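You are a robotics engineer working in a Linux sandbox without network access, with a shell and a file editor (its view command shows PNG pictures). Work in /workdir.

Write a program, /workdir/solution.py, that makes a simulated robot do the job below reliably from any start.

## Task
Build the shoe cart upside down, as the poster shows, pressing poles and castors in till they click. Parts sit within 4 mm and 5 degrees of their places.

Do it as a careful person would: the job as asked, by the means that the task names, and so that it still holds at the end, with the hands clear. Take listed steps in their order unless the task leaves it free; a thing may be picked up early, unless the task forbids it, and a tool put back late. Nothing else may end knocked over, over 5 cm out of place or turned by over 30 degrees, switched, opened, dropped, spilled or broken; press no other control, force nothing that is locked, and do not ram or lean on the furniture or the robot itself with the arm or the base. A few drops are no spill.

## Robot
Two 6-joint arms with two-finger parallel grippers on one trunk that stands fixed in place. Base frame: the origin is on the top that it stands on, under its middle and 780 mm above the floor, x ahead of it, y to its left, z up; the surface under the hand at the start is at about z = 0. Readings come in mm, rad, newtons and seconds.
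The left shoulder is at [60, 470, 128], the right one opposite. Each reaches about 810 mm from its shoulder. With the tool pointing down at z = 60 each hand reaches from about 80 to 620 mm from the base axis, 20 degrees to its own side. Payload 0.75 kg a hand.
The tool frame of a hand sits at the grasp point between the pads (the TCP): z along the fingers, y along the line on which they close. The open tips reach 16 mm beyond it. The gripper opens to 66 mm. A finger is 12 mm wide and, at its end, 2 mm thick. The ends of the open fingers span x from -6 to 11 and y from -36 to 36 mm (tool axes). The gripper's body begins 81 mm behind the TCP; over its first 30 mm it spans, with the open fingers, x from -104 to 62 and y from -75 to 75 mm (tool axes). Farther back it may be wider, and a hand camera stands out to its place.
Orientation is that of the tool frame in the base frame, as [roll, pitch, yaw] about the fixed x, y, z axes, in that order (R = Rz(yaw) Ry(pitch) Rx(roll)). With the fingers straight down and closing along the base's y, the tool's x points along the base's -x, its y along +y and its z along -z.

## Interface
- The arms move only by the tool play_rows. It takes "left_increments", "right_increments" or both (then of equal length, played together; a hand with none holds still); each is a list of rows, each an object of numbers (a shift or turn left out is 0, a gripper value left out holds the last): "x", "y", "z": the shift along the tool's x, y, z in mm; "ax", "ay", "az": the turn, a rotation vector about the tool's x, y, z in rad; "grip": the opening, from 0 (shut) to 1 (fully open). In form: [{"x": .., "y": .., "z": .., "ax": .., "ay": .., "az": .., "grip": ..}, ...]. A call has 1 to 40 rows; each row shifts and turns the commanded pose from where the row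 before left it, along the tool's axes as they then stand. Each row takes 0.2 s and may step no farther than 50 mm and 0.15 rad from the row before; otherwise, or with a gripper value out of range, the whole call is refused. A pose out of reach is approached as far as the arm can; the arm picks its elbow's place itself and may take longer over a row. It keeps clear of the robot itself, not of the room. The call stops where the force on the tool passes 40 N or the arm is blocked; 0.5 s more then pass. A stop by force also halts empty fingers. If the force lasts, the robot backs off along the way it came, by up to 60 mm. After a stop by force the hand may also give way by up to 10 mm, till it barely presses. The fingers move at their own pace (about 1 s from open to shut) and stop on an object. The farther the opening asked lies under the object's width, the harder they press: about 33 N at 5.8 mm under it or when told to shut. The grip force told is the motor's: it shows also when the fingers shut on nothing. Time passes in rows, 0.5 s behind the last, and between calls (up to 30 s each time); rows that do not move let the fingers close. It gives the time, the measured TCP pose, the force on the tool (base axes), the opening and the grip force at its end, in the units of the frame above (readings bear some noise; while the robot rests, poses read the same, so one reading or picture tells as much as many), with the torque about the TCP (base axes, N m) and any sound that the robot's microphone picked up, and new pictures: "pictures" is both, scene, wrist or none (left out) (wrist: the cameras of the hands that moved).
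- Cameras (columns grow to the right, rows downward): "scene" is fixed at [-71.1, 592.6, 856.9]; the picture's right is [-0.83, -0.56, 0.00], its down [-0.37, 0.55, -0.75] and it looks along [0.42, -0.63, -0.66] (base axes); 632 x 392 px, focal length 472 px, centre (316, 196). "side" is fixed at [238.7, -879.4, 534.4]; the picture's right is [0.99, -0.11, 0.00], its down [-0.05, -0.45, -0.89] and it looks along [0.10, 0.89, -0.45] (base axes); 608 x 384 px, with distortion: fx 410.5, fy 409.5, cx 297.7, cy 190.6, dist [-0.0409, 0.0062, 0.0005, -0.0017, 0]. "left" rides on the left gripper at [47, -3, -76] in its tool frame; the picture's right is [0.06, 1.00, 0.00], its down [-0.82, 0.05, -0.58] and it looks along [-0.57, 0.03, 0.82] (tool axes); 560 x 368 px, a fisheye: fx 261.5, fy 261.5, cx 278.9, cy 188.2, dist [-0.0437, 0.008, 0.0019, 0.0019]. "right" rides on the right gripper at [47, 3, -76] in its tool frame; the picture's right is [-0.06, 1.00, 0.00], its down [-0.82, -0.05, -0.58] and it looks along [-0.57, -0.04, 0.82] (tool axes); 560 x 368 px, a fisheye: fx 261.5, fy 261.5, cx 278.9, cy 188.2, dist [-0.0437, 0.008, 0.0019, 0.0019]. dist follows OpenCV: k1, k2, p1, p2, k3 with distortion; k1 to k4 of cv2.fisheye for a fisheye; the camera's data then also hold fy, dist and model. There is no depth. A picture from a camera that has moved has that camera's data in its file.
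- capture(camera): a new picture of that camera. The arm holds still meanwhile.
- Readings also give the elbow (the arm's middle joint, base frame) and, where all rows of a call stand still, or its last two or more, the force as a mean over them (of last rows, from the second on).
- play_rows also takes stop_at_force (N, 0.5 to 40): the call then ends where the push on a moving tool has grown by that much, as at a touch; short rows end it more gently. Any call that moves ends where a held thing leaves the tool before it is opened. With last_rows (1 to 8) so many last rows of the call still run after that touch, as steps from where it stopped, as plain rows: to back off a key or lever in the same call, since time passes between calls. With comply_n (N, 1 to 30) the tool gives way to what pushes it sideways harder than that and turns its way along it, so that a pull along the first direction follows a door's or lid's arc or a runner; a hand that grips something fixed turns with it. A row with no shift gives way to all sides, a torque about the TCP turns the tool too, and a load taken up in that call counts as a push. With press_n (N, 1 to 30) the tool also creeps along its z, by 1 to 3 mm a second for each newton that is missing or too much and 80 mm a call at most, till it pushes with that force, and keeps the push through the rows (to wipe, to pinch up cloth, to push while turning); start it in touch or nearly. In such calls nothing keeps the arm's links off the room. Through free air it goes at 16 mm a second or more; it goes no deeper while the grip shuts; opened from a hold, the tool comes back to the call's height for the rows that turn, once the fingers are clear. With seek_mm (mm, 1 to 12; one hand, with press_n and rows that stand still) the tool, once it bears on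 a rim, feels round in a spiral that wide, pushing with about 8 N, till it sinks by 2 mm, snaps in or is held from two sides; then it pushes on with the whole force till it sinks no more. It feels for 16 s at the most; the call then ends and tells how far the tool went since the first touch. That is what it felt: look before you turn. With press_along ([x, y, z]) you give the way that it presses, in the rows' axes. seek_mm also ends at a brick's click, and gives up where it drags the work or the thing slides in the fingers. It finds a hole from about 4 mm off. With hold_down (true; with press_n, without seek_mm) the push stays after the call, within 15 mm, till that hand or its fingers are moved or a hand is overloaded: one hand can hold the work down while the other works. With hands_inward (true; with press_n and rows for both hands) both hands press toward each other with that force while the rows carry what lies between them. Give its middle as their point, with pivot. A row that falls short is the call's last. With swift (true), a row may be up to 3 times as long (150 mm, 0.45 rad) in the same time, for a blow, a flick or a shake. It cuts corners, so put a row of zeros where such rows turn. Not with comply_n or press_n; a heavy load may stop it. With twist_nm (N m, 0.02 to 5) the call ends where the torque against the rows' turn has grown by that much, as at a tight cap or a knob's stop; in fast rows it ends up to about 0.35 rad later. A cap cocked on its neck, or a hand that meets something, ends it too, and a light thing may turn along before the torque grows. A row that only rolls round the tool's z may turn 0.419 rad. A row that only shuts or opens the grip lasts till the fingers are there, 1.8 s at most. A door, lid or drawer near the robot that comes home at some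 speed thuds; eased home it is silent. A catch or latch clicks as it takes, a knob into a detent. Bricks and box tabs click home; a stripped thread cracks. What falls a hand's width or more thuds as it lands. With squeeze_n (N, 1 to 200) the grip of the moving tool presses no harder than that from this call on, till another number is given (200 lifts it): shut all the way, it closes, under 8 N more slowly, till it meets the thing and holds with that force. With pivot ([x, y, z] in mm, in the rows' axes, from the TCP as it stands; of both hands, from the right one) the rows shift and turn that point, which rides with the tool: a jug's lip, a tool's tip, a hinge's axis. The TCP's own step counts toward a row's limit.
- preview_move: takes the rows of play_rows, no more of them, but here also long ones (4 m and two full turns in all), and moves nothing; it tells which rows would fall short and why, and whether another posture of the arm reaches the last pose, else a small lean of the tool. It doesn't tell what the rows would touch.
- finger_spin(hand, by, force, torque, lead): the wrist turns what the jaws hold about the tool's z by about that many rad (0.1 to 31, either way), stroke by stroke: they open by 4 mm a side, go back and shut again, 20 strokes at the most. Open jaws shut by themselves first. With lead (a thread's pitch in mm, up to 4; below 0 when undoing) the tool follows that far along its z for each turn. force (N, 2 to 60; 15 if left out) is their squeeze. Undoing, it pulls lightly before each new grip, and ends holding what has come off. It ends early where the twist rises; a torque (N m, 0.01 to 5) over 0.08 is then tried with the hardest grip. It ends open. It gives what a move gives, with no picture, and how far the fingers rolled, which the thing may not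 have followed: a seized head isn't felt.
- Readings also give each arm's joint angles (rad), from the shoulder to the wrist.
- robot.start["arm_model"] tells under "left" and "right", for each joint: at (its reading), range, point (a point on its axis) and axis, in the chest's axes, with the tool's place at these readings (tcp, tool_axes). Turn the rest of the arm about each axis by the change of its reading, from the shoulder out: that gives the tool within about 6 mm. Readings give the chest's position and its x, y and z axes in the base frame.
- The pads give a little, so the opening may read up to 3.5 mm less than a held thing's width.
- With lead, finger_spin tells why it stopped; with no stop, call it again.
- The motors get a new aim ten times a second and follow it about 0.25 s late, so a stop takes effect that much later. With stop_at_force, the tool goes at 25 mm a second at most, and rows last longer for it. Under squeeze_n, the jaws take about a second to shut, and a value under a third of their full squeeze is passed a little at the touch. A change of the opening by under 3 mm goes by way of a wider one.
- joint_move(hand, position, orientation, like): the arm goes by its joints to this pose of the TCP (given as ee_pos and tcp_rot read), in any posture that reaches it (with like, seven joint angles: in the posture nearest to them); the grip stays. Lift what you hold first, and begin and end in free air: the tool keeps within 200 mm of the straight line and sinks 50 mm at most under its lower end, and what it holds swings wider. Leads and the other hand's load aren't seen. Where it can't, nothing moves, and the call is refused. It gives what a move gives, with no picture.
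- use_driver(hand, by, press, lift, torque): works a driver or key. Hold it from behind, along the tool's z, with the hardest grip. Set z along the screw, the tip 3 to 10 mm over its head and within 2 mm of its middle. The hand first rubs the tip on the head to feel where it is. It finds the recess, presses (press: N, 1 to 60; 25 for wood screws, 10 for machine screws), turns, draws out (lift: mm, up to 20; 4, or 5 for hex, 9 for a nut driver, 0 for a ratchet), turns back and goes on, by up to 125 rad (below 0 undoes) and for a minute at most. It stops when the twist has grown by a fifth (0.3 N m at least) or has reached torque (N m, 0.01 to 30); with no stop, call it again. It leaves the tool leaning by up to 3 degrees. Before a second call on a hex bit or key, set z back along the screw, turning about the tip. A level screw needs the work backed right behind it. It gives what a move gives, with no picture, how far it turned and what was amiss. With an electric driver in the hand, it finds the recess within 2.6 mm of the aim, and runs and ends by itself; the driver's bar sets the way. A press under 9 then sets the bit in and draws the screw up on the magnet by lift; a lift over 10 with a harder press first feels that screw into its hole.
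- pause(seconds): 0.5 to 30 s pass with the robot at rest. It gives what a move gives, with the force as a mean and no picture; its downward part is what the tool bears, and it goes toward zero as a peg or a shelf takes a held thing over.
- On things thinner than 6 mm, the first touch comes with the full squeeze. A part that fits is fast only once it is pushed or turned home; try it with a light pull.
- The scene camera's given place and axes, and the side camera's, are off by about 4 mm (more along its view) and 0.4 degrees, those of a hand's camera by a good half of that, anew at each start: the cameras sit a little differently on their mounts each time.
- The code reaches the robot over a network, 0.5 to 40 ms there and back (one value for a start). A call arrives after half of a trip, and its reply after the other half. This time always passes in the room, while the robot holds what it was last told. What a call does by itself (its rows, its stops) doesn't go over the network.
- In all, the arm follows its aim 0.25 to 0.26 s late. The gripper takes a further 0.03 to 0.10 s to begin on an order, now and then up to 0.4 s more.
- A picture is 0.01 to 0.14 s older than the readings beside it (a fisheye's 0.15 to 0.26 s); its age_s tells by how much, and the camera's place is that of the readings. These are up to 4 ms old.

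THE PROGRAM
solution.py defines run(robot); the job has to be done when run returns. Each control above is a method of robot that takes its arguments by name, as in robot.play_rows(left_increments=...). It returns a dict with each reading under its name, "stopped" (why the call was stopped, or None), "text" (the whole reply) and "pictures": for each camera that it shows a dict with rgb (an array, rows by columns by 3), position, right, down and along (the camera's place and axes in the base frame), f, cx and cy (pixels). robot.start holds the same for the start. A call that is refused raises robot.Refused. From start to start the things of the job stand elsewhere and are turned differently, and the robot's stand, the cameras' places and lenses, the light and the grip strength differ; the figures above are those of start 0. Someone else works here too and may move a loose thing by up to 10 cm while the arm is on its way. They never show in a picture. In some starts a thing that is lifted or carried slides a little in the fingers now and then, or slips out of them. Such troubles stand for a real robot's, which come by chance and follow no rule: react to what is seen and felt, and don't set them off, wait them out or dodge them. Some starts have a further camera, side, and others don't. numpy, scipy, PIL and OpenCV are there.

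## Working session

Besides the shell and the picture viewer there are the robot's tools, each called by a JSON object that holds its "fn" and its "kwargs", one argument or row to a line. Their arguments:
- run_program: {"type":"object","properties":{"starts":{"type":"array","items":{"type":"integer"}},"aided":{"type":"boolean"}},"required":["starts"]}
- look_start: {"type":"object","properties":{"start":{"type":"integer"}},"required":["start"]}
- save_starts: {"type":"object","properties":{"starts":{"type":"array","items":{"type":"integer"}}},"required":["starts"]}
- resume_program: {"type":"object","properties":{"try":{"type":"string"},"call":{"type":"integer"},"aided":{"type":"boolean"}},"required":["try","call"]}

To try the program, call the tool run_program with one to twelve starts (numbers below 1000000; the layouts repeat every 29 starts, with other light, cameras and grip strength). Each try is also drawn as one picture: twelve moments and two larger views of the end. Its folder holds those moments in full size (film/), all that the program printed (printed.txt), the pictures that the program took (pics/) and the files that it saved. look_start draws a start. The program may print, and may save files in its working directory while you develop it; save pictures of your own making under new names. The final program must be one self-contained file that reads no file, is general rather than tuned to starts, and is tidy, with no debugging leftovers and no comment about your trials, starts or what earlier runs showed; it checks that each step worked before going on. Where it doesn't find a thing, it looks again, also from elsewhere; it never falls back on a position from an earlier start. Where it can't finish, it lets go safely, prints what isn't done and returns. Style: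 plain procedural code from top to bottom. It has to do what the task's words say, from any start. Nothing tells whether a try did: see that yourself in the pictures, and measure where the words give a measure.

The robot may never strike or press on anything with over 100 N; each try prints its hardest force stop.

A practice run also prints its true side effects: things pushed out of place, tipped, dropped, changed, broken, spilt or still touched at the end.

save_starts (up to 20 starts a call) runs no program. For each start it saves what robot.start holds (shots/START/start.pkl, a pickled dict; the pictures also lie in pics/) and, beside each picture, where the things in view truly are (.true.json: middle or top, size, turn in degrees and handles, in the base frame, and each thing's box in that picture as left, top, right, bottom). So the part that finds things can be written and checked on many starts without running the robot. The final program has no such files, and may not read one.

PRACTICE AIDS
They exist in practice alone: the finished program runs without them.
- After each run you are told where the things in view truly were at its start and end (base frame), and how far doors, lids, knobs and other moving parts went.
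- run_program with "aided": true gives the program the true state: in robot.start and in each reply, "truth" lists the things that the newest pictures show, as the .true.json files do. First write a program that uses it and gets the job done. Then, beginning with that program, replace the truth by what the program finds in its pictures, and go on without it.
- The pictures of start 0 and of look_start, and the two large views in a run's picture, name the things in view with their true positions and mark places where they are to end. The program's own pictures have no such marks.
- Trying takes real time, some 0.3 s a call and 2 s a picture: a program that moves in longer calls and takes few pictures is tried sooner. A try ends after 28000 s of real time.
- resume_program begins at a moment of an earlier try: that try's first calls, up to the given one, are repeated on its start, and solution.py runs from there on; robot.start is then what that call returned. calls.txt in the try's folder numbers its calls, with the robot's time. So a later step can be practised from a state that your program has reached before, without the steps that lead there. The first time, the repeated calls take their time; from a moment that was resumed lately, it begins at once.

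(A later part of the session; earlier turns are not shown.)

```bash
cd /workdir; cat src/70* src/75* src/78*
```

```text
# ---------------------------------------------------------------- finding things by colour

# How each kind looks from above as it lies: heights, half length, half width, free margin.
FOOTPRINT = {"white shelf": ((24,), 180, 115, 15), "blue shelf": ((24,), 180, 115, 15),
             "pole": ((10, 28), 130, 7, 12), "sleeve": ((14, 25, 36), 11, 11, 14),
             "castor": ((26, 44, 62), 18, 18, 18)}
CELL = 3
TABLE_X, TABLE_Y = steps(21, 750, CELL), steps(-621, 621, CELL)


def open_area(view):
    """The picture's parts that show neither its rim nor an arm nor what stands up from the cart."""
    if "open" not in view.fields:
        screens = view.arms + [body(p) for p in S.parts if p.on == "cart" and p is not S.blue]
        masks = [silhouette(view.lens, form.solids, inv(view.pose) @ T, 2) for form, T in screens]
        view.fields["open"] = view.usable * ~np.any(masks, 0)
    return view.fields["open"]


def tints_at(view, points):
    pixels = project(view.lens, apply(inv(view.pose), points))
    return sample(view.tints, pixels)[sample(open_area(view), pixels) > .9]


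def colour_at(view, colour, points):
    pixels = project(view.lens, apply(inv(view.pose), points))
    return sample(likeness(view, colour) * open_area(view), pixels)


def guess_white(view):
    """Tell from the table's wood how white will look to this camera."""
    tints = tints_at(view, grid(TABLE_X[30:-10:4], TABLE_Y[::4], [0]))
    wood = tints[tints[:, 1] >= np.percentile(tints[:, 1], 60)]
    S.white_tint[view.camera] = np.median(wood, 0) - WOOD[0]


def learn_white(views):
    """Note how the white shelf looks in one camera's views."""
    deck = apply(S.white.pose, grid(steps(-140, 140, 20), steps(-80, 40, 20), [20]))
    S.white_tint[views[0].camera] = np.median(np.vstack([tints_at(v, deck) for v in views]), 0)


def note_room(views, abreast, doubt):
    """Place the room by where the table's wood ends at the wall."""
    xs, balance = steps(560, 860, 3), 0
    points = grid(xs, abreast + steps(-500, 300, 10), [0])
    for view in views:
        seen = sample(open_area(view), project(view.lens, apply(inv(view.pose), points)))
        balance += (colour_at(view, WOOD, points) - .25 * seen).reshape(len(xs), -1).sum(1)
    corner = shift(xs[np.cumsum(balance).argmax()] - doubt, abreast)
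    S.furniture, S.clutter = ([moved(corner, b) for b in blocks] for blocks in (FURNITURE, SIDE_CLUTTER))


def colour_plan(colour, views, height):
    """How much the level at that height has the colour, seen from above."""
    points = grid(TABLE_X, TABLE_Y, [height]).reshape(len(TABLE_X), len(TABLE_Y), 3)
    total, weights = 3e-10, 1e-9
    for view in views:
        pixels = project(view.lens, apply(inv(view.pose), points))
        rays = points - view.pose[:3, 3]
        sharpness = view.lens["f"] * rays[..., 2] / (rays ** 2).sum(2)
        weight = sample(open_area(view), pixels) * sharpness ** 4
        total, weights = total + weight * sample(likeness(view, colour), pixels), weights + weight
    return np.float32(total / weights)


def spots(kind, views, count, known=(), floor=0):
    """Places, with a heading, where the floor has a patch like that kind, off the known blocks.
    The floor is the table, or else the fitted blue shelf at the height given."""
    heights, length, width, margin = FOOTPRINT[kind]
    heights = floor + np.array(heights)
    cells, count_out = grid(TABLE_X, TABLE_Y, [24]), int((np.hypot(length, width) + margin) / CELL)
    side = CELL * steps(-count_out, count_out, 1)
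    plans = [colour_plan(SHAPES[kind].colour, views, height) for height in heights]
    if kind == "white shelf":  # the blue one may lie on a part of it
        plans = [plans[0] + .5 * colour_plan(BLUE, views, heights[0])]
    response, best = np.zeros(len(cells)), np.zeros((len(cells), 2))
    for yaw in steps(-90, 88, 2) * DEG if length > width else [0]:
        x, y, _ = np.abs(apply(rz(-yaw), grid(side, side, [0]))).T.reshape(3, len(side), -1)
        out = np.maximum(x - length, y - width) if length > width else np.hypot(x, y) - width
        inside, around = out <= 0, (out > margin / 3) & (out < margin)
        kernel = inside / inside.sum() - around / around.sum()
        for height, plan in zip(heights, plans):
            here = cv2.filter2D(plan, -1, kernel, borderType=cv2.BORDER_CONSTANT).ravel()
            best[here > response], response = (height, yaw), np.maximum(here, response)
    cells[:, 2], result = best[:, 0], []
    response[clearance(np.c_[cells, 0 * response][:, None], known) < 5] = 0
    if floor and kind in DRUMS:
        response[(np.abs(apply(inv(S.white.pose), cells)[:, :2]) > (180, 115)).any(1)] = 0
    while len(result) < count and response.max() > .12:
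        result.append(at(cells[response.argmax()]) @ rz(best[response.argmax(), 1]))
        x, y, _ = np.abs(apply(inv(result[-1]), cells)).T
        response[(x < length + margin) & (y < width + margin)] = 0
    return result


def held_still(view):
    return Record(**{**vars(view), "spread": view.spread / 50})


def find_shelf(shelf, views):
    """Find a shelf on the table. It is level, unless it would then run into the other one."""
    other, fits = blocks_of([body(S.blue if shelf is S.white else S.white)]), []
    for spot in spots(shelf.kind, views, 2):
        pose = raised(spot, -spot[2, 3])
        found = search(views, thing([shelf], pose, (8, 8, .5, .002, .002, .03), pose))
        if shelf is S.blue and clearance(balls_at(SHAPES[shelf.kind], found.places[0]), other) < -6:
            pose = raised(found.places[0], 14)
            found = search(views, thing([shelf], pose, (8, 8, 3, .08, .04, .03), pose))
        fits.append(found)
    best = max(fits, key=lambda f: f.tally[..., 0].sum(), default=None)
    if not best or best.scores[0] < .35:
        return False
    shelf.pose = best.places[0]
    return True


def find_cart(base, views):
    """Find the white shelf with all that is fitted to it, by its uppermost shelf."""
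    kind, floor = ("blue shelf", SEAT["blue shelf"]) if S.blue.on == "cart" else (base.kind, 0)
    parts = [base] + [p for p in S.parts if p.on == "cart"]
    poses = [base.pose] + [raised(spot, -spot[2, 3]) for spot in spots(kind, views, 2, floor=floor)]
    best = max((search(views, thing(parts, T, (8, 8, 2, .002, .002, .03), T)) for T in poses),
               key=lambda f: f.tally[..., 0].sum())
    if best.scores[0] > .4:
        base.pose = best.places[0]
    return best.scores[0] > .4


def with_pose(view, pose):
    return Record(**{**vars(view), "pose": pose})


def lone(part, form, pose, spread=(6, .2)):
    """A shape at a pose that stands for the part in a fit."""
    return Record(parts=[part], pose=pose, spread=np.repeat(spread, 3), bodies=[(form, np.eye(4))])


def find_drum(part, spot, views):
    """The best fits of a small part's main cylinder near the spot, whichever way it points."""
    drum, guesses = DRUMS[part.kind][0], []
    shifts = grid(steps(-16, 16, 2), steps(-16, 16, 2), (-12, 0, 12))
    tilts = (0, 1), (90, 10), (18, 6), (36, 12), (54, 16), (72, 18)
    for tilt, count in tilts[:2] if (part.kind, part.on) == ("sleeve", "table") else tilts:
        for yaw in np.arange(count) * (180 if tilt == 90 else 360) / count:
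            item = lone(part, drum, at(spot) @ rz(yaw * DEG) @ ry(tilt * DEG))
            merit, offsets = 0, []
            for view in views:
                moves = shifts @ view.pose[:3, :3].T
                suits = agreement([view], item, at(moves), 1.8, 60) - (norm(moves, axis=1) / 90) ** 2
                merit, offsets = merit + suits.max(), offsets + [moves[suits.argmax()]]
            guesses.append((merit, item.pose, np.array(offsets)))
    fits = []
    for _, pose, offsets in sorted(guesses, key=lambda g: -g[0])[:4]:
        rays = [unit(spot + offset - view.pose[:3, 3]) for offset, view in zip(offsets, views)]
        across = np.array([np.eye(3) - .85 * np.outer(ray, ray) for ray in rays])
        common = np.linalg.solve(across.sum(0), np.einsum("nij,nj->i", across, offsets))
        shifted = [with_pose(view, at(a @ (common - offset)) @ view.pose)
                   for view, a, offset in zip(views, across, offsets)]
        fits.append(judged(shifted, lone(part, drum, at(common) @ pose), (5, 4, 3)))
    return sorted(fits, key=lambda f: -f.merit)


def coverage(views, form, pose):
    """How much of its colour a shape covers, less what it covers of others, per view in cm^2."""
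    total = 0
    for view in views:
        local = inv(view.pose) @ pose
        if ("cover", form.colour) not in view.fields:
            like = likeness(view, form.colour)
            view.fields["cover", form.colour] = np.clip(5 * like - 1, -1, 1) * open_area(view)
        inside = silhouette(view.lens, form.solids[:3], local, 0)
        pixel = norm(apply(local, [form.solids[0].middle])) / view.lens["f"]
        total += view.fields["cover", form.colour][inside].sum() * pixel ** 2
    return total / 100 / len(views)


def judged(views, item, spans=(5, 4, 3, 2, 2)):
    """A fit of one thing, with the adjusted views and a merit that counts edges and colour."""
    found = fit(views, [item], spans)
    found.views = [with_pose(view, T) for view, T in zip(views, found.cameras)]
    suits = agreement(found.views, with_pose(item, found.poses[0]), np.eye(4)[None])[0]
    found.merit = (found.scores[0] + suits) / 2
    return found


def loose(part, pose, slack=6, turn=.15):
    """A part that may lie off the pose every way."""
    spread = {"pole": (slack, slack, 2 * slack, turn / 3, turn / 3, 1e-4),
              "sleeve": (slack, slack, slack, turn, turn, 1e-4)}.get(part.kind, np.repeat([slack, turn], 3))
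    return thing([part], pose @ shift(z=MIDDLE[part.kind]), spread, pose)


def recognise(part, spot, views):
    """The best fit of a small part however it lies near the spot, and its lead over other poses."""
    form, inside, fits = SHAPES[part.kind], DRUMS[part.kind][1], []
    for drum in find_drum(part, spot, views)[:2]:
        turns = grid((0, 180), steps(0, 345, 15)) * DEG if part.kind == "castor" else np.zeros((1, 2))
        poses = drum.poses[0] @ rx(turns[:, 0]) @ rz(turns[:, 1]) @ inv(inside)
        suits = np.array([coverage(drum.views, form, T) - 9 * (T[2, 3] < -10) for T in poses])
        fits += [judged(drum.views, loose(part, T)) for T in poses[(-suits).argsort()[:8]]]
    outline = np.array([f.tally[..., 1].sum() + 1 for f in fits])
    ranks = np.array([(f.merit - .4) * length / outline.mean() + coverage(f.views, form, f.places[0]) / 20
                      for f, length in zip(fits, outline)])
    best = fits[ranks.argmax()]
    unlike = [norm(untwist(inv(best.places[0]) @ f.places[0])[3:]) > 25 * DEG for f in fits]
    best.lead = ranks.max() - ranks[unlike].max(initial=0) if part.kind == "castor" else 1
    return best


def find_pole(pole, spot, views):
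    """The best fit of a pole that is seen at the spot, at any height. Its tip is at the dark end."""
    tip, spread = grid([0], [0], steps(265, 305, 5)), (3, 3, 10, .015, .015, 1e-4)
    ray = spot[:3, 3] - min((view.pose[:3, 3] for view in views), key=lambda eye: norm(eye - spot[:3, 3]))
    fits = []
    for height, way in product(FOOTPRINT["pole"][0], (1, -1)):
        pose = at(ray * (height - spot[2, 3]) / ray[2]) @ spot @ ry(way * 90 * DEG) @ shift(z=-130)
        found = search(views, thing([pole], pose @ shift(z=154), spread, pose), seeds=1)
        fits.append(judged(views, thing([pole], found.poses[0], spread, found.places[0]), (2, 2)))
        points = apply(found.places[0], tip)
        dark = np.array([(colour_at(v, BLACK, points).sum(), len(tints_at(v, points))) for v in views]).sum(0)
        fits[-1].merit += .4 * (dark[0] + .5) / (dark[1] + 2) - .4
    return max(fits, key=lambda f: f.merit)


# ---------------------------------------------------------------- calibration

def measure_mount(hand):
    """Find where the hand's camera really sits, from how it sees the open fingers."""
    view = make_view(hand, S.reply["pictures"][hand], tips_free=True)
    guess_white(view)
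    tips = []
    for x, y in ((0, 0), (2, 0), (-2, 0), (0, 2), (0, -2)):
        fingers = Record(parts=[], pose=tool(hand) @ shift(x, y), spread=np.repeat([1.5, 1e-4], 3),
                         bodies=[(finger_shape(round(opening(hand))), np.eye(4))])
        tips.append(fit([held_still(view)], [fingers], (5, 4, 3, 2, 2)))
    best = max(tips, key=lambda f: f.scores[0])
    S.mount[hand] = inv(best.poses[0]) @ best.cameras[0]


def sightings_in(view, doubt):
    """The shelves' poses as a hand's camera sees them, and how to weigh errors of these."""
    view.pose = true_pose(view.camera, view.q) @ S.mount[view.camera]
    both = thing([S.white, S.blue], S.white.pose, np.full(6, 1e-4))
    free = Record(**{**vars(aligned(view, both, doubt)), "spread": np.repeat([10, .05], 3)})
    free.pose, result = fit([free], [both], (10, 8, 6, 4)).cameras[0], []
    for shelf in both.parts:
        found = fit([held_still(free)], [thing([shelf], shelf.pose, np.repeat([10, .04], 3))])
        if found.scores[0] > .55 and found.tally[0, 0, 0] > 35:
            covariance = 6 * found.covariance[6:, 6:] + np.diag(np.repeat([1.3, .004], 3) ** 2)
            result.append(Record(view=view, shelf=shelf, seen=inv(found.cameras[0]) @ found.places[0],
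                                 weights=np.linalg.cholesky(inv(covariance)).T))
    view.fields.clear()
    return result


def solve_arms(sightings, guesses):
    """The arms' errors and the shelves' poses that best explain the sightings."""
    shelves = [S.white, S.blue]
    corners = np.c_[SOCKETS, np.zeros(4)]
    spread = np.r_[ERROR_SPREAD, ERROR_SPREAD, np.tile([7, 7, 15, .1, .1, .02], 2)]
    joints = np.array([s.view.q for s in sightings])
    left = np.array([s.view.camera == "left" for s in sightings])[:, None, None]
    which = [int(s.shelf is S.blue) for s in sightings]
    seen, weights = (np.array([vars(s)[k] for s in sightings]) for k in ("seen", "weights"))

    def unpack(x):
        x = x * spread
        return dict(left=x[:18], right=x[18:36]), np.array(guesses) @ twist(x[36:].reshape(2, 6))

    def misfit(x):
        errors, poses = unpack(x)
        cameras = np.where(left, *[true_pose(h, joints, errors[h]) @ S.mount[h] for h in OTHER])
        off = np.einsum("nij,nj->ni", weights, untwist(inv(cameras @ seen) @ poses[which]))
        off /= (1 + (off ** 2).sum(1, keepdims=True) / 30) ** .35
        heights = np.sort(apply(poses, corners)[..., 2], axis=1)
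        heights[:, 2:] /= (1 + heights[:, 2:] ** 2) ** .45  # one side may rest on something
        return np.r_[x, off.ravel(), heights.ravel()]

    S.errors, poses = unpack(least_squares(misfit, 0 * spread, max_nfev=12).x)
    for shelf, pose in zip(shelves, poses):
        shelf.pose = pose


def find_shelves():
    """Find both shelves roughly in a fixed camera's picture, with the arms out of its way.
    The fixed cameras take turns at this."""
    camera, table = S.fixed_cameras[0], grid(steps(150, 600, 50), steps(-150, 450, 50), [20])
    S.fixed_cameras = S.fixed_cameras[1:] + [camera]
    eye = np.array(S.lenses[camera]["position"])
    for hand in OTHER:
        asides = REST + grid(steps(-1.5, 0, .3), (-.5, 0, .4), [0], [0], [0], [0])
        asides += S.random.normal(size=asides.shape) * .05
        asides = asides[arm_clearance(hand, asides, 66, obstacles(hand), None, True) > S.margin]
        travel(hand, min(asides, default=REST, key=lambda q: hidden(arm_bodies(hand, q), eye, table).mean()
                         + sweep(q, S.q[hand]) / 20000))
    view = take(camera)[0]
    guess_white(view)
    if not all(find_shelf(shelf, [held_still(view)]) for shelf in (S.white, S.blue, S.white)):
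        raise Trouble("the shelves were not found")
    learn_white([view])
    note_room([view], S.white.pose[1, 3], 20)


def calibrate():
    """Let each arm look at the shelves from many postures, to learn how its readings err."""
    guesses, views, sightings = [S.white.pose, S.blue.pose], {hand: [] for hand in OTHER}, []
    bosses = np.vstack([apply(T, np.c_[SOCKETS, np.full(4, SHELF_TOP)]) for T in guesses])
    for hand, share in (("left", .5), ("right", .15)):
        point, tried = middle_of(S.white) * (1 - share) + middle_of(S.blue) * share, []

        def novelty(q):
            apart = [norm((q - p) * [1, 1, 1, 1, 1.5, .6], axis=1) for p in tried]
            return -2.5 * np.min(apart, 0).clip(0, 1.5) if tried else 0

        while len(views[hand]) < 6 and len(tried) < 12:
            known = len(views[hand]) >= 2
            S.margin = 26 if known else 38
            view = look_at(hand, point, 330, (25, 85) if known else (50, 80),
                           show=bosses[:8 if hand == "left" else 4], novelty=novelty)
            tried.append(S.q[hand])
            found = sightings_in(view, .09 if known else .15) if view else []
            if found:
                views[hand].append(view)
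                sightings += found
                solve_arms(sightings, guesses)
        if len(views[hand]) < 4:
            raise Trouble(f"the {hand} arm could not be calibrated")
        rest(hand)
    solve_arms([s for hand in OTHER for v in views[hand] for s in sightings_in(v, .03)], guesses)
    for hand in OTHER:
        learn_white(views[hand])
    note_room(views["left"] + views["right"], S.white.pose[1, 3], 0)
    S.margin = 18


# ---------------------------------------------------------------- searching the table

# Where the hands look for parts: beside the shelves first, then over the rest of the table.
FIRST_LOOKS = [(190, -100), (400, -100), (610, -100), (610, -310), (400, -310), (190, -310)]
MORE_LOOKS = [(330, -250), (500, -200), (550, -500), (330, -500), (610, 110), (400, 110), (170, 110),
              (200, 310), (400, 310), (600, 300)]
TOP_DECK = 288  # the height of the fitted blue shelf's deck


def of_kind(kind, on=None):
    return [part for part in S.parts if part.kind == kind and on in (None, part.on)]


def forget(part):
    S.parts = [p for p in S.parts if p is not part]


def best_views(views, point):
    """Up to three views that show what is round the point well."""
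    def quality(view):
        local = apply(inv(view.pose), point + grid(*[(-18, 18)] * 3))
        return sample(open_area(view), project(view.lens, local)).mean() ** 2 / norm(local.mean(0))

    return sorted((v for v in views if quality(v) > .001), key=quality, reverse=True)[:3]


def close_look(point, eyes=()):
    """A view from near by, with whichever hand is free and gets there."""
    hands = sorted(OTHER, key=lambda hand: norm(SHOULDER[hand][:3, 3] - point))
    views = (look_at(hand, point, 150, (40, 90), eyes) for hand in hands if not S.held[hand])
    return next((view for view in views if view), None)


def known_blocks(but=None):
    bodies = [body(p) for p in S.parts if p.kind != "rack" and p is not but]
    return blocks_of(FIXTURES + bodies) + S.furniture[:1]


def inspect(part):
    """Look at a small part from several sides till its pose is sure. Gives the fit, or None."""
    point, views, found = (part.pose @ DRUMS[part.kind][1])[:3, 3], [], None
    for _ in range(4):
        view = close_look(point, [v.pose[:3, 3] for v in views])
        views += [view] if view else []
        if len(views) >= 2 or (views and not view):
            near = [T[:3, 3] for T in spots(part.kind, views, 3, known_blocks(part), TOP_DECK * (point[2] > 200))
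                    if 8 < norm(T[:3, 3] - point) < 50]
            found = max((recognise(part, p, views) for p in [point] + near[:1]), key=lambda f: f.merit)
            if found.merit < .45 or (found.merit > .65 and found.lead > .04) or not view:
                break
    return found if found and found.merit > .55 else None


def is_free(part):
    """Whether the part's middle lies outside all other things that are known."""
    return clearance(np.r_[middle_of(part), 0][None], known_blocks(part)) > 4


def add_found(kind, views, ruled_out):
    """Note the parts of a kind that the views show and that are not known yet. Places that turn
    out to be empty are ruled out."""
    part, finds = Record(kind=kind, on="table", pose=np.eye(4)), []
    for floor in (0, TOP_DECK) if S.blue.on == "cart" else (0,):
        for spot in spots(kind, views, 7 - len(of_kind(kind)), known_blocks() + ruled_out, floor):
            near = best_views(views, spot[:3, 3])
            if near:
                found = find_pole(part, spot, views) if kind == "pole" else recognise(part, spot[:3, 3], near)
                finds.append((spot, found))
    for spot, found in sorted(finds, key=lambda find: -find[1].merit):
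        part.pose = found.places[0]
        if len(of_kind(kind)) < 4 and found.merit > (.65 if kind == "pole" else .42) and is_free(part):
            doubtful = kind != "pole" and (found.merit < .7 or len(found.views) < 2)
            found = inspect(part) if doubtful else found
            part.pose = found.places[0] if found else part.pose
            if found and is_free(part):
                new_part(kind, part.pose).inspected = doubtful
            else:
                ruled_out.append(moved(spot, rod(15, (-40, 40))))


def add_rack(views):
    poles = np.array([p.pose @ shift(z=154) for p in of_kind("pole", "table")])
    x, y, _ = np.median(poles[:, :3, 2], 0)
    rack = new_part("rack", at(np.r_[np.median(poles[:, :2, 3], 0), 28]) @ rz(np.arctan2(y, x)))
    found = search(views, thing([rack], rack.pose, (4, 3, .5, .001, .001, .01)))
    if found.scores[0] > .25:
        rack.pose = found.places[0]


def survey(kinds, near=None):
    """Search till four parts of each kind are known, beginning near the given point."""
    looks, views = [np.array([x, y, 15.]) for x, y in FIRST_LOOKS + MORE_LOOKS], []
    ruled_out = {kind: [] for kind in kinds}
    if near is not None:
        looks.sort(key=lambda point: norm(point[:2] - near[:2]))
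        looks.insert(0, np.r_[near[:2], 15])
        if S.blue.on == "cart":
            looks.insert(1, middle_of(S.blue))
    for k, point in enumerate(looks):
        hand = "left" if point[1] > 60 else "right"
        if not S.held[OTHER[hand]]:
            rest(OTHER[hand])
        view = look_at(hand, point, 250, (50 if point[2] < 200 else 25, 90),
                       show=point + grid(*[(-100, 0, 100)] * 2, [0]))
        views += [view] if view else []
        if view and (near is not None or k + 1 >= len(FIRST_LOOKS)):
            for kind in [kind for kind in kinds if len(of_kind(kind)) < 4]:
                add_found(kind, views, ruled_out[kind])
                for one in views:
                    one.fields.clear()
                if len(of_kind("pole", "table")) == 4 and not of_kind("rack"):
                    add_rack(views)
            if all(len(of_kind(kind)) == 4 for kind in kinds):
                break
```

```bash
cd /workdir; cat src/80* src/82*
```

```text
# ---------------------------------------------------------------- ways to hold a part

def grips(kind, centres, angles, depth, width, cost=0, firm=True):
    """Tool poses in a part's frame. A centre's y is the line of closing, its z the way of approach.

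    The centre lies depth beyond the TCP. Only a firm grip serves to fit the part.
    """
    poses = [C @ ry(angle * DEG) @ rz(flip) @ shift(x=-3, z=-depth)
             for C, angle, flip in product(np.reshape(centres, (-1, 4, 4)), angles, (0, np.pi))]
    return [Record(pose=T, width=width, cost=cost, firm=firm) for T in poses
            if clearance(balls_at(SHAPES[kind], inv(T)), PALM.blocks) > 10]


def across(heights):
    return shift(z=heights) @ ry(90 * DEG)


def stem_grips(angles, depth, cost):
    """Grips on a castor's stem. It is short, so the hand's camera should see it from the side."""
    some = grips("castor", rz(steps(0, 330, 30) * DEG) @ across(2.5), angles, depth, STEM, cost, False)
    for grip in some:
        grip.cost += 3 * (grip.pose[2, :3] @ (-.37, 0, .93)) ** 2
    return some


# Across its round, a castor can roll between the pads; from its face, it may roll right out of them.
ROUND = AXLE @ rz(np.array([-120, -105, -135, -90]) * DEG)
STEM = 7  # the width of a castor's stem
GRIPS = {
    "pole": (grips("pole", across(140), (-40, -20, 0, 20, 40), 4, 15)
             + grips("pole", across([105, 175]), (-40, -20, 0, 20, 40), 4, 15, .6)
             + grips("pole", across(140), (-20, 0, 20), 11, 15, 1.2)),
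    "sleeve": (grips("sleeve", across(17), (0, 20, 40, 60), 10, 22)
               + grips("sleeve", across(26), (-30, -15, 0, 15, 25, 35, 45, 60), 9, 22, .2)
               + grips("sleeve", across(26), (75, 90), 6, 22, .2)
               + grips("sleeve", shift(z=17) @ rx(90 * DEG), (0,), 9, 34, 2, False)),
    "castor": (grips("castor", shift(3, 0, 46), steps(40, 200, 20), 3, 35)
               + grips("castor", shift(11.7, 0, 46), steps(-150, 30, 20), 5, 35, 1.5, False)
               + grips("castor", shift(11.7, 0, 46), steps(0, 340, 20), 15, 35, 2, False)
               + grips("castor", shift(11.7, 0, 46), steps(80, 220, 20), 23, 35, 3.5, False)
               + grips("castor", ROUND[:2], steps(-120, -60, 15), 5, 43, .6, False)
               + grips("castor", ROUND, steps(60, 120, 15), 5, 43, .6, False)
               + grips("castor", ROUND[:2], (-140, -40, 40, 140), 5, 43, 2.5, False)
               + grips("castor", ROUND[2:], (40, 140), 5, 43, 2.5, False)
               + grips("castor", ROUND, (-160, -20, 0, 20, 160, 180), 2, 43, 6, False)
               + stem_grips((-13, -25), 8, .8) + stem_grips([-50], 10, 1.1) + stem_grips((-15, -30), 14, 3))}
SPINS, END_OVER_END = rz(steps(0, 345, 15) * DEG), shift(z=34) @ rx(np.pi)
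# The turns that leave a part as it was, and those that it may be fitted with.
ALIKE = {"pole": SPINS, "sleeve": np.vstack([SPINS, SPINS @ END_OVER_END]), "castor": SPINS[:1]}
FITTING = {**ALIKE, "castor": SPINS}
# How each may be set down on the table, the steadiest way first.
RESTING = {"pole": [ry(90 * DEG)], "sleeve": [np.eye(4), ry(90 * DEG)],
           "castor": [ry(52 * DEG), rx(90 * DEG), rx(-90 * DEG)]}
# How high in the cart each part's lower end sits, and how far it slides to get there.
SEAT = {"pole": 8, "blue shelf": 268, "sleeve": 302, "castor": 321}
ENTRY = {"pole": 26, "blue shelf": 48, "sleeve": 14, "castor": 15}
HOPELESS = 40  # a cost above that of any way that is possible
SPARE = 16  # by how much the fingers open wider than the part


def column(records, name):
    return np.array([vars(record)[name] for record in records])


def present_grip(part):
    return Record(pose=inv(part.pose), width=part.grip.width, cost=0, firm=part.grip.firm)


def seat_of(kind, corner):
    return S.white.pose @ shift(*SOCKETS[corner], SEAT[kind])


def tightness(room):
    """The cost of having so little room. The models are roomy, so a slight overlap is a last resort."""
    return np.where(room > -5, 2.5 * np.clip(1 - room / 8, 0, None) ** 2 + 3 * np.clip(-1 - room, 0, None), np.inf)


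def way_costs(hand, kind, some_grips, stations, blocks, wider=0):
    """By grip and turn, the cost of passing through tool poses given by station, grip and turn."""
    q, possible = posture(hand, np.array(stations))
    possible = possible.all(0) & (sweep(q, q[0]).max(0) < 300)
    costs, widths = np.full(possible.shape, np.inf), column(some_grips, "width")[:, None] + wider
    holds = inv(column(some_grips, "pose"))
    for width in np.unique(widths[possible.any(1)]):
        i, j = np.nonzero(possible & (widths == width))
        if len(i):
            wide, narrow = (arm_clearance(hand, q[:, i, j], min(width + spare, 66), blocks).min(0)
                            for spare in (SPARE, SPARE / 2))
            own = tightness(forearm_clearance(hand, q[:, i, j], kind, holds[i]).min(0) - 10)
            costs[i, j] = strain(q[:, i, j]).max(0) + np.minimum(tightness(wide), tightness(narrow) + 1) + own
    return costs + column(some_grips, "cost")[:, None]


def picking_ways(hand, part, more_blocks=(), slants=(0,)):
    """The costs of picking a part up, by grip and turn; the turns, and how much wider the fingers
    must open for each. Where no grip fits, they come at a slant and turn the part as they shut."""
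    middle, slants = at(middle_of(part)), np.repeat(slants, len(ALIKE[part.kind])) * DEG
    alike = np.resize(ALIKE[part.kind], (len(slants), 4, 4))
    turns, wider = inv(part.pose) @ middle @ rz(slants) @ inv(middle) @ part.pose @ alike, (40 * abs(slants)).round()
    T = part.pose @ turns @ column(GRIPS[part.kind], "pose")[:, None]
    costs = way_costs(hand, part.kind, GRIPS[part.kind], [T, backed(T, 25), backed(T, 60), raised(T, 45)],
                      [*obstacles(but=part), *more_blocks], wider)
    if costs.min() > 5 and part.kind == "castor" and not slants.any():
        return picking_ways(hand, part, more_blocks, (0, -13, 13, -26, 26))
    return Record(costs=costs + .5 * (1 + T[..., 2, 2]) + wider / 4, turns=turns, wider=wider)


def fitting_costs(hand, kind, some_grips, corner):
    """Grips are the better the more plainly the hand's own camera sees the part meet its seat."""
    seat, holds = seat_of(kind, corner), column(some_grips, "pose")
    T = seat @ FITTING[kind] @ holds[:, None]
    costs = way_costs(hand, kind, some_grips, [T, backed(T, 45), raised(T, ENTRY[kind] + 30)], obstacles())
    cameras, widths = holds @ S.mount[hand], column(some_grips, "width")
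    dip = np.arcsin(unit(cameras[:, :3, 3])[:, 2]) / DEG
    mouth, seen = apply(inv(cameras), grid((-6, 6), (-6, 6), (0, -10, -22))), 0 * dip
    for width in np.unique(widths):
        seen[widths == width] = share_in_view(hand, width, mouth[widths == width])
    usable = column(some_grips, "firm") & (seen > .6)
    return costs + np.where(usable, 6 * (1 - seen) + ((dip - 38) / 40) ** 2, np.inf)[:, None]


def taking_costs(kind, held):
    """By grip and turn, how tightly the other hand's fingers pass those that hold the part."""
    T = inv(held.pose) @ ALIKE[kind] @ column(GRIPS[kind], "pose")[:, None]
    costs, widths = np.full(T.shape[:2], np.inf), column(GRIPS[kind], "width")
    for width in np.unique(widths):
        some = (T[..., 2, 2] < .05) & (widths == width)[:, None]
        if some.any():
            room = np.min([clearance(balls_at(finger_shape(width + mine), backed(T[some], back)),
                                     finger_shape(held.width + its).blocks, 14)
                           for mine, back, its in ((0, 0, 0), (0, 0, SPARE), (SPARE, 0, 0), (SPARE, 15, 0))], 0)
            costs[some] = np.where(room > 4.5, ((14 - room) / 6) ** 2 + 1.5 * (1 + T[some][:, 2, 2]) ** 2, np.inf)
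    return costs + column(GRIPS[kind], "cost")[:, None] + 2.5


@lru_cache(None)
def taking_table(kind):
    return np.array([taking_costs(kind, held).min(1) for held in GRIPS[kind]])


def finishing_costs(kind, corner):
    """By hand and grip, the cost of getting a held part fitted, with up to three hand-overs."""
    costs = {hand: fitting_costs(hand, kind, GRIPS[kind], corner).min(1) for hand in OTHER}
    for _ in range(3):
        costs = {hand: np.minimum(costs[hand], (taking_table(kind) + costs[OTHER[hand]]).min(1))
                 for hand in OTHER}
    return costs


def cheapest_pick(part, ways, onward):
    """The best way to pick a part up and go on with it: its cost, hand and grip, and the hand's aim."""
    hand = min(OTHER, key=lambda hand: (ways[hand].costs + onward[hand][:, None]).min())
    costs = ways[hand].costs + onward[hand][:, None]
    i, j = np.unravel_index(costs.argmin(), costs.shape)
    grip = GRIPS[part.kind][i]
    aim = Record(pose=ways[hand].turns[j] @ grip.pose, width=grip.width + ways[hand].wider[j])
    return min(costs.min(), HOPELESS), hand, grip, aim


def best_pick(parts, onwards):
    """The part, hand, grip and aim for the first corner that leave good parts for the other corners.
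    For each corner, onwards gives the costs of going on with each grip."""
    table = []
    for part in parts:
        ways = {hand: picking_ways(hand, part) for hand in OTHER}
        for way in ways.values():
            way.costs += part.misses * (1 + 2 * S.random.random(way.costs.shape))
        table.append([cheapest_pick(part, ways, onward) for onward in onwards])
    orders = [order for order in permutations(range(len(parts))) if order and table[order[0]][0][0] < HOPELESS]
    if not orders:
        raise Trouble("no part is found that can be picked up")
    first = min(orders, key=lambda order: sum(table[k][n][0] for n, k in enumerate(order)))[0]
    return parts[first], *table[first][0][1:]


# ---------------------------------------------------------------- picking up and handing over

def own_view(hand):
    """A new view whose camera counts as being just where its arm says."""
    return held_still(take(hand)[0])


def registered(view, item):
    """The view with its camera moved so that the thing, where it is known to be, suits the picture."""
    found = search([held_still(view)], item)
    return with_pose(view, item.pose @ inv(found.poses[0]) @ view.pose), found.scores[0]


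def tilt_slack(part, hand):
    """How freely a fit to that hand's view may tilt the part. From its end, a sleeve's tilt does not show."""
    ray = unit(middle_of(part) - (tool(hand) @ S.mount[hand])[:3, 3])
    return .1 if part.kind == "sleeve" and abs(place_of(part)[:3, 2] @ ray) > .8 else 1


def in_fingers(part, slack=1, seen_by=None):
    """A held part, which may have slid or turned between the pads."""
    tilt = .07 * tilt_slack(part, seen_by or part.on)
    return thing([part], tool(part.on), slack * np.array([3, .7, 3, .015, tilt, .015]))


def check_hold(hand):
    """Make sure that the hand still holds its part; else that is lost, somewhere below."""
    part = S.held[hand]
    if opening(hand) < max(part.grip.width - 5, 3):
        lose(part)
        set_fingers(hand, part.grip.width + SPARE)
        raise Trouble(f"the {part.kind} slipped out of the {hand} hand")


def set_free(part, pose):
    """Note that the part is in no hand any more, and where it is now."""
    S.held = {hand: None if held is part else held for hand, held in S.held.items()}
    part.on, part.pose = "table", pose


def lose(part):
    """Note that the part has to be looked for, beginning where it last was."""
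    S.last_seen[part.kind] = middle_of(part)
    set_free(part, place_of(part))
    if part is not S.blue:
        forget(part)


def look_in_hand(part):
    """See how the part sits between the fingers."""
    hand, view = part.on, own_view(part.on)
    check_hold(hand)
    found = search([view], in_fingers(part))
    if found.scores[0] < .5:
        found = max(found, search([view], in_fingers(part, 3), seeds=6), key=lambda f: f.scores[0])
    part.pose = inv(tool(hand)) @ found.places[0]


def shut(hand):
    try:
        set_fingers(hand, 0)
    except Trouble:
        glide(hand, backed(tool(hand), 2), 7)
        set_fingers(hand, 0)


def grasp(hand, part, grip):
    """Shut the fingers and make sure that they hold the part as they should."""
    shut(hand)
    if grip.width == STEM and abs(opening(hand) - STEM) > 3.8:  # on the collar, or past the stem's end
        toward_collar = grip.pose[2, :3]
        T = tool(hand) @ at(-4 * toward_collar if opening(hand) > STEM else 4 * toward_collar + [0, 0, 2])
        set_fingers(hand, STEM + SPARE)
        glide(hand, [backed(T, 12), T], 7)
        shut(hand)
    if abs(opening(hand) - grip.width) > 3.8:
        set_fingers(hand, grip.width + SPARE)
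        withdraw(hand)
        raise Trouble(f"the {hand} hand did not get hold of the {part.kind}")
    S.held[hand], part.on, part.pose, part.grip = part, hand, inv(grip.pose), grip


def withdraw(hand, length=45):
    glide(hand, backed(tool(hand), length), 12)


def open_for(hand, T, width, blocks):
    """Open the fingers for a part of that width, less wide where things stand close."""
    q = reach(hand, np.array([T, backed(T, 25)]))
    wide, narrow = (arm_clearance(hand, q, min(width + spare, 66), blocks).min() for spare in (SPARE, SPARE / 2))
    set_fingers(hand, width + (SPARE if wide > min(narrow - 1, 3) else SPARE / 2))


def approach(hand, grip, locate):
    """Bring the open fingers round a part, led by looks that tell its pose as this arm sees it.
    Gives the tool pose that was aimed at."""
    for back in (40, 32, 32):
        goal = locate() @ grip.pose
        off = norm(apply(inv(tool(hand)), [goal[:3, 3]])[0, :2])
        if back < 40 and off < 3.5:
            break
        settle(hand, backed(goal, back), goal[:3, 2], [(0, 0, 0)], 1.5)
    glide(hand, goal, 7)
    return goal


def close_in(hand, goal, width, blocks):
    """Where friction has kept the fingers short of their goal, ask for more. Where they may have
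    met one of the blocks instead, ease them off it, so that they can shut."""
    short = (inv(tool(hand)) @ goal)[2, 3]
    if short > 1.8:
        free = clearance(balls_at(finger_shape(round(width)), goal), blocks) > 0
        glide(hand, backed(goal, -.6 * min(short, 5)) if free else raised(tool(hand), .3), 7)


def pick(part, hand, grip, aim):
    def locate():
        found = search([own_view(hand)], loose(part, part.pose, 6, .06 * tilt_slack(part, hand)))
        if found.scores[0] < .45:
            lose(part)
            raise Trouble(f"the {part.kind} is not where it was")
        part.pose = found.places[0]
        return part.pose

    part.misses += 1
    rest(OTHER[hand])
    open_for(hand, part.pose @ aim.pose, aim.width, obstacles(but=part))
    travel(hand, reach(hand, backed(part.pose @ aim.pose, 60)))
    close_in(hand, approach(hand, aim, locate), grip.width, obstacles(but=part))
    part.inspected = False
    grasp(hand, part, grip)
    glide(hand, raised(tool(hand), 45), 8)
    look_in_hand(part)


def meeting(part, grip):
    """Postures for the giver and, a little short of the part, the taker; or None."""
    giver, taker, n = part.on, OTHER[part.on], 8000
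    T = frame(Rotation.random(n, S.random).as_matrix(), S.random.uniform((150, -220, 130), (480, 280, 520), (n, 3)))
    G = T @ part.pose @ grip.pose
    given, possible = posture(giver, np.array([T, backed(T, 45)]))
    taken, also = posture(taker, np.array([G, backed(G, 65)]))
    some = np.flatnonzero(possible.all(0) & also.all(0) & (sweep(*given) < 200) & (sweep(*taken) < 250))
    costs = 2 * (strain(given).max(0) + strain(taken).max(0)) + sweep(given[0], S.q[giver]) / 900 + T[:, 2, 3] / 250
    blocks = obstacles(but=part)
    some = some[(arm_clearance(giver, given[:, some], opening(giver), blocks, part, True).min(0) > 25)
                & (arm_clearance(taker, taken[:, some], 66, blocks, None, True).min(0) > 25)]
    for k in some[costs[some].argsort()][:60]:
        bulk = blocks_of(arm_bodies(giver, given[0, k])[:2] + [(PALM, T[k])])
        if arm_clearance(taker, taken[:, k], grip.width + SPARE, bulk).min() > 10:
            return given[0, k], taken[1, k]
    return None


def hand_over(part, costs):
    """Pass the part to the other hand, by the cheapest grip for which the two can meet."""
    giver, taker, kind = part.on, OTHER[part.on], part.kind
    for i, j in np.c_[np.unravel_index(costs.argsort(None)[:12], costs.shape)]:
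        grip = Record(**{**vars(GRIPS[kind][i]), "pose": ALIKE[kind][j] @ GRIPS[kind][i].pose})
        postures = costs[i, j] < np.inf and meeting(part, grip)
        if postures:
            break
    else:
        raise Trouble(f"no way to hand the {kind} over")

    def locate():
        view, item = take(taker)[0], loose(part, place_of(part), 7, .06 * tilt_slack(part, taker))
        found = fit([registered(view, item)[0]], [loose(part, place_of(part), .2, .002)])
        if found.scores[0] < .35:
            raise Trouble(f"the {taker} hand does not see the {kind}")
        return view.pose @ inv(found.cameras[0]) @ found.places[0]

    rest(taker)
    set_fingers(taker, grip.width + SPARE)
    travel(giver, postures[0])
    look_in_hand(part)
    travel(taker, postures[1])
    width = part.grip.width
    close_in(taker, approach(taker, grip, locate), grip.width, [])
    grasp(taker, part, grip)
    S.held[giver] = None
    relax(giver)
    set_fingers(giver, width + SPARE)
    withdraw(giver)
    look_in_hand(part)


def put_down(part):
    """Set a held small part on a free place of the table, clear of the cart and the shelf's way."""
    hand, kind, n = part.on, part.kind, 40000
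    way, lean = S.random.integers(len(RESTING[kind]), size=n), S.random.random(n) ** 2 * 80 * DEG
    poses = (at(S.random.uniform((110, -380, 0), (560, 400, 0), (n, 3))) @ rz(S.random.uniform(0, 7, n)) @ rx(lean)
             @ rz(S.random.uniform(0, 7, n)) @ np.array(RESTING[kind])[way] @ S.random.choice(ALIKE[kind], n))
    balls = balls_at(SHAPES[kind], poses)
    poses = raised(poses, 2 - (balls[..., 2] - balls[..., 3]).min(1))
    T = poses @ inv(part.pose)
    q, possible = posture(hand, np.array([T, raised(T, 70), backed(T, 45)]))
    some = np.flatnonzero(possible.all(0) & (T[:, 2, 2] < -.3) & (sweep(q, q[0]).max(0) < 300))
    blocks = obstacles(hand) + (built_cart() if kind in DRUMS else [])
    needed = [moved(S.white.pose, block((-205, 205), (-140, 600 if S.blue.on == "table" else 140), (0, 99)))]
    free = clearance(balls_at(SHAPES[kind], poses[some]), blocks[1:] + needed, 60)
    costs = 8 * lean[some] + way[some] + strain(q[0, some]) + (60 - free) / 12 + HOPELESS * (free < 20)
    some, costs = some[costs.argsort()[:1500]], np.sort(costs)[:1500]
    costs += tightness(arm_clearance(hand, q[:, some], opening(hand) + SPARE, blocks).min(0) - 3)
    if costs.min(initial=HOPELESS) >= HOPELESS:
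        raise Trouble(f"no place to lay the {kind} down")
    best = some[costs.argmin()]
    travel(hand, q[1, best])
    glide(hand, T[best], 8)
    set_fingers(hand, part.grip.width + SPARE)
    lose(part)
    withdraw(hand)
```

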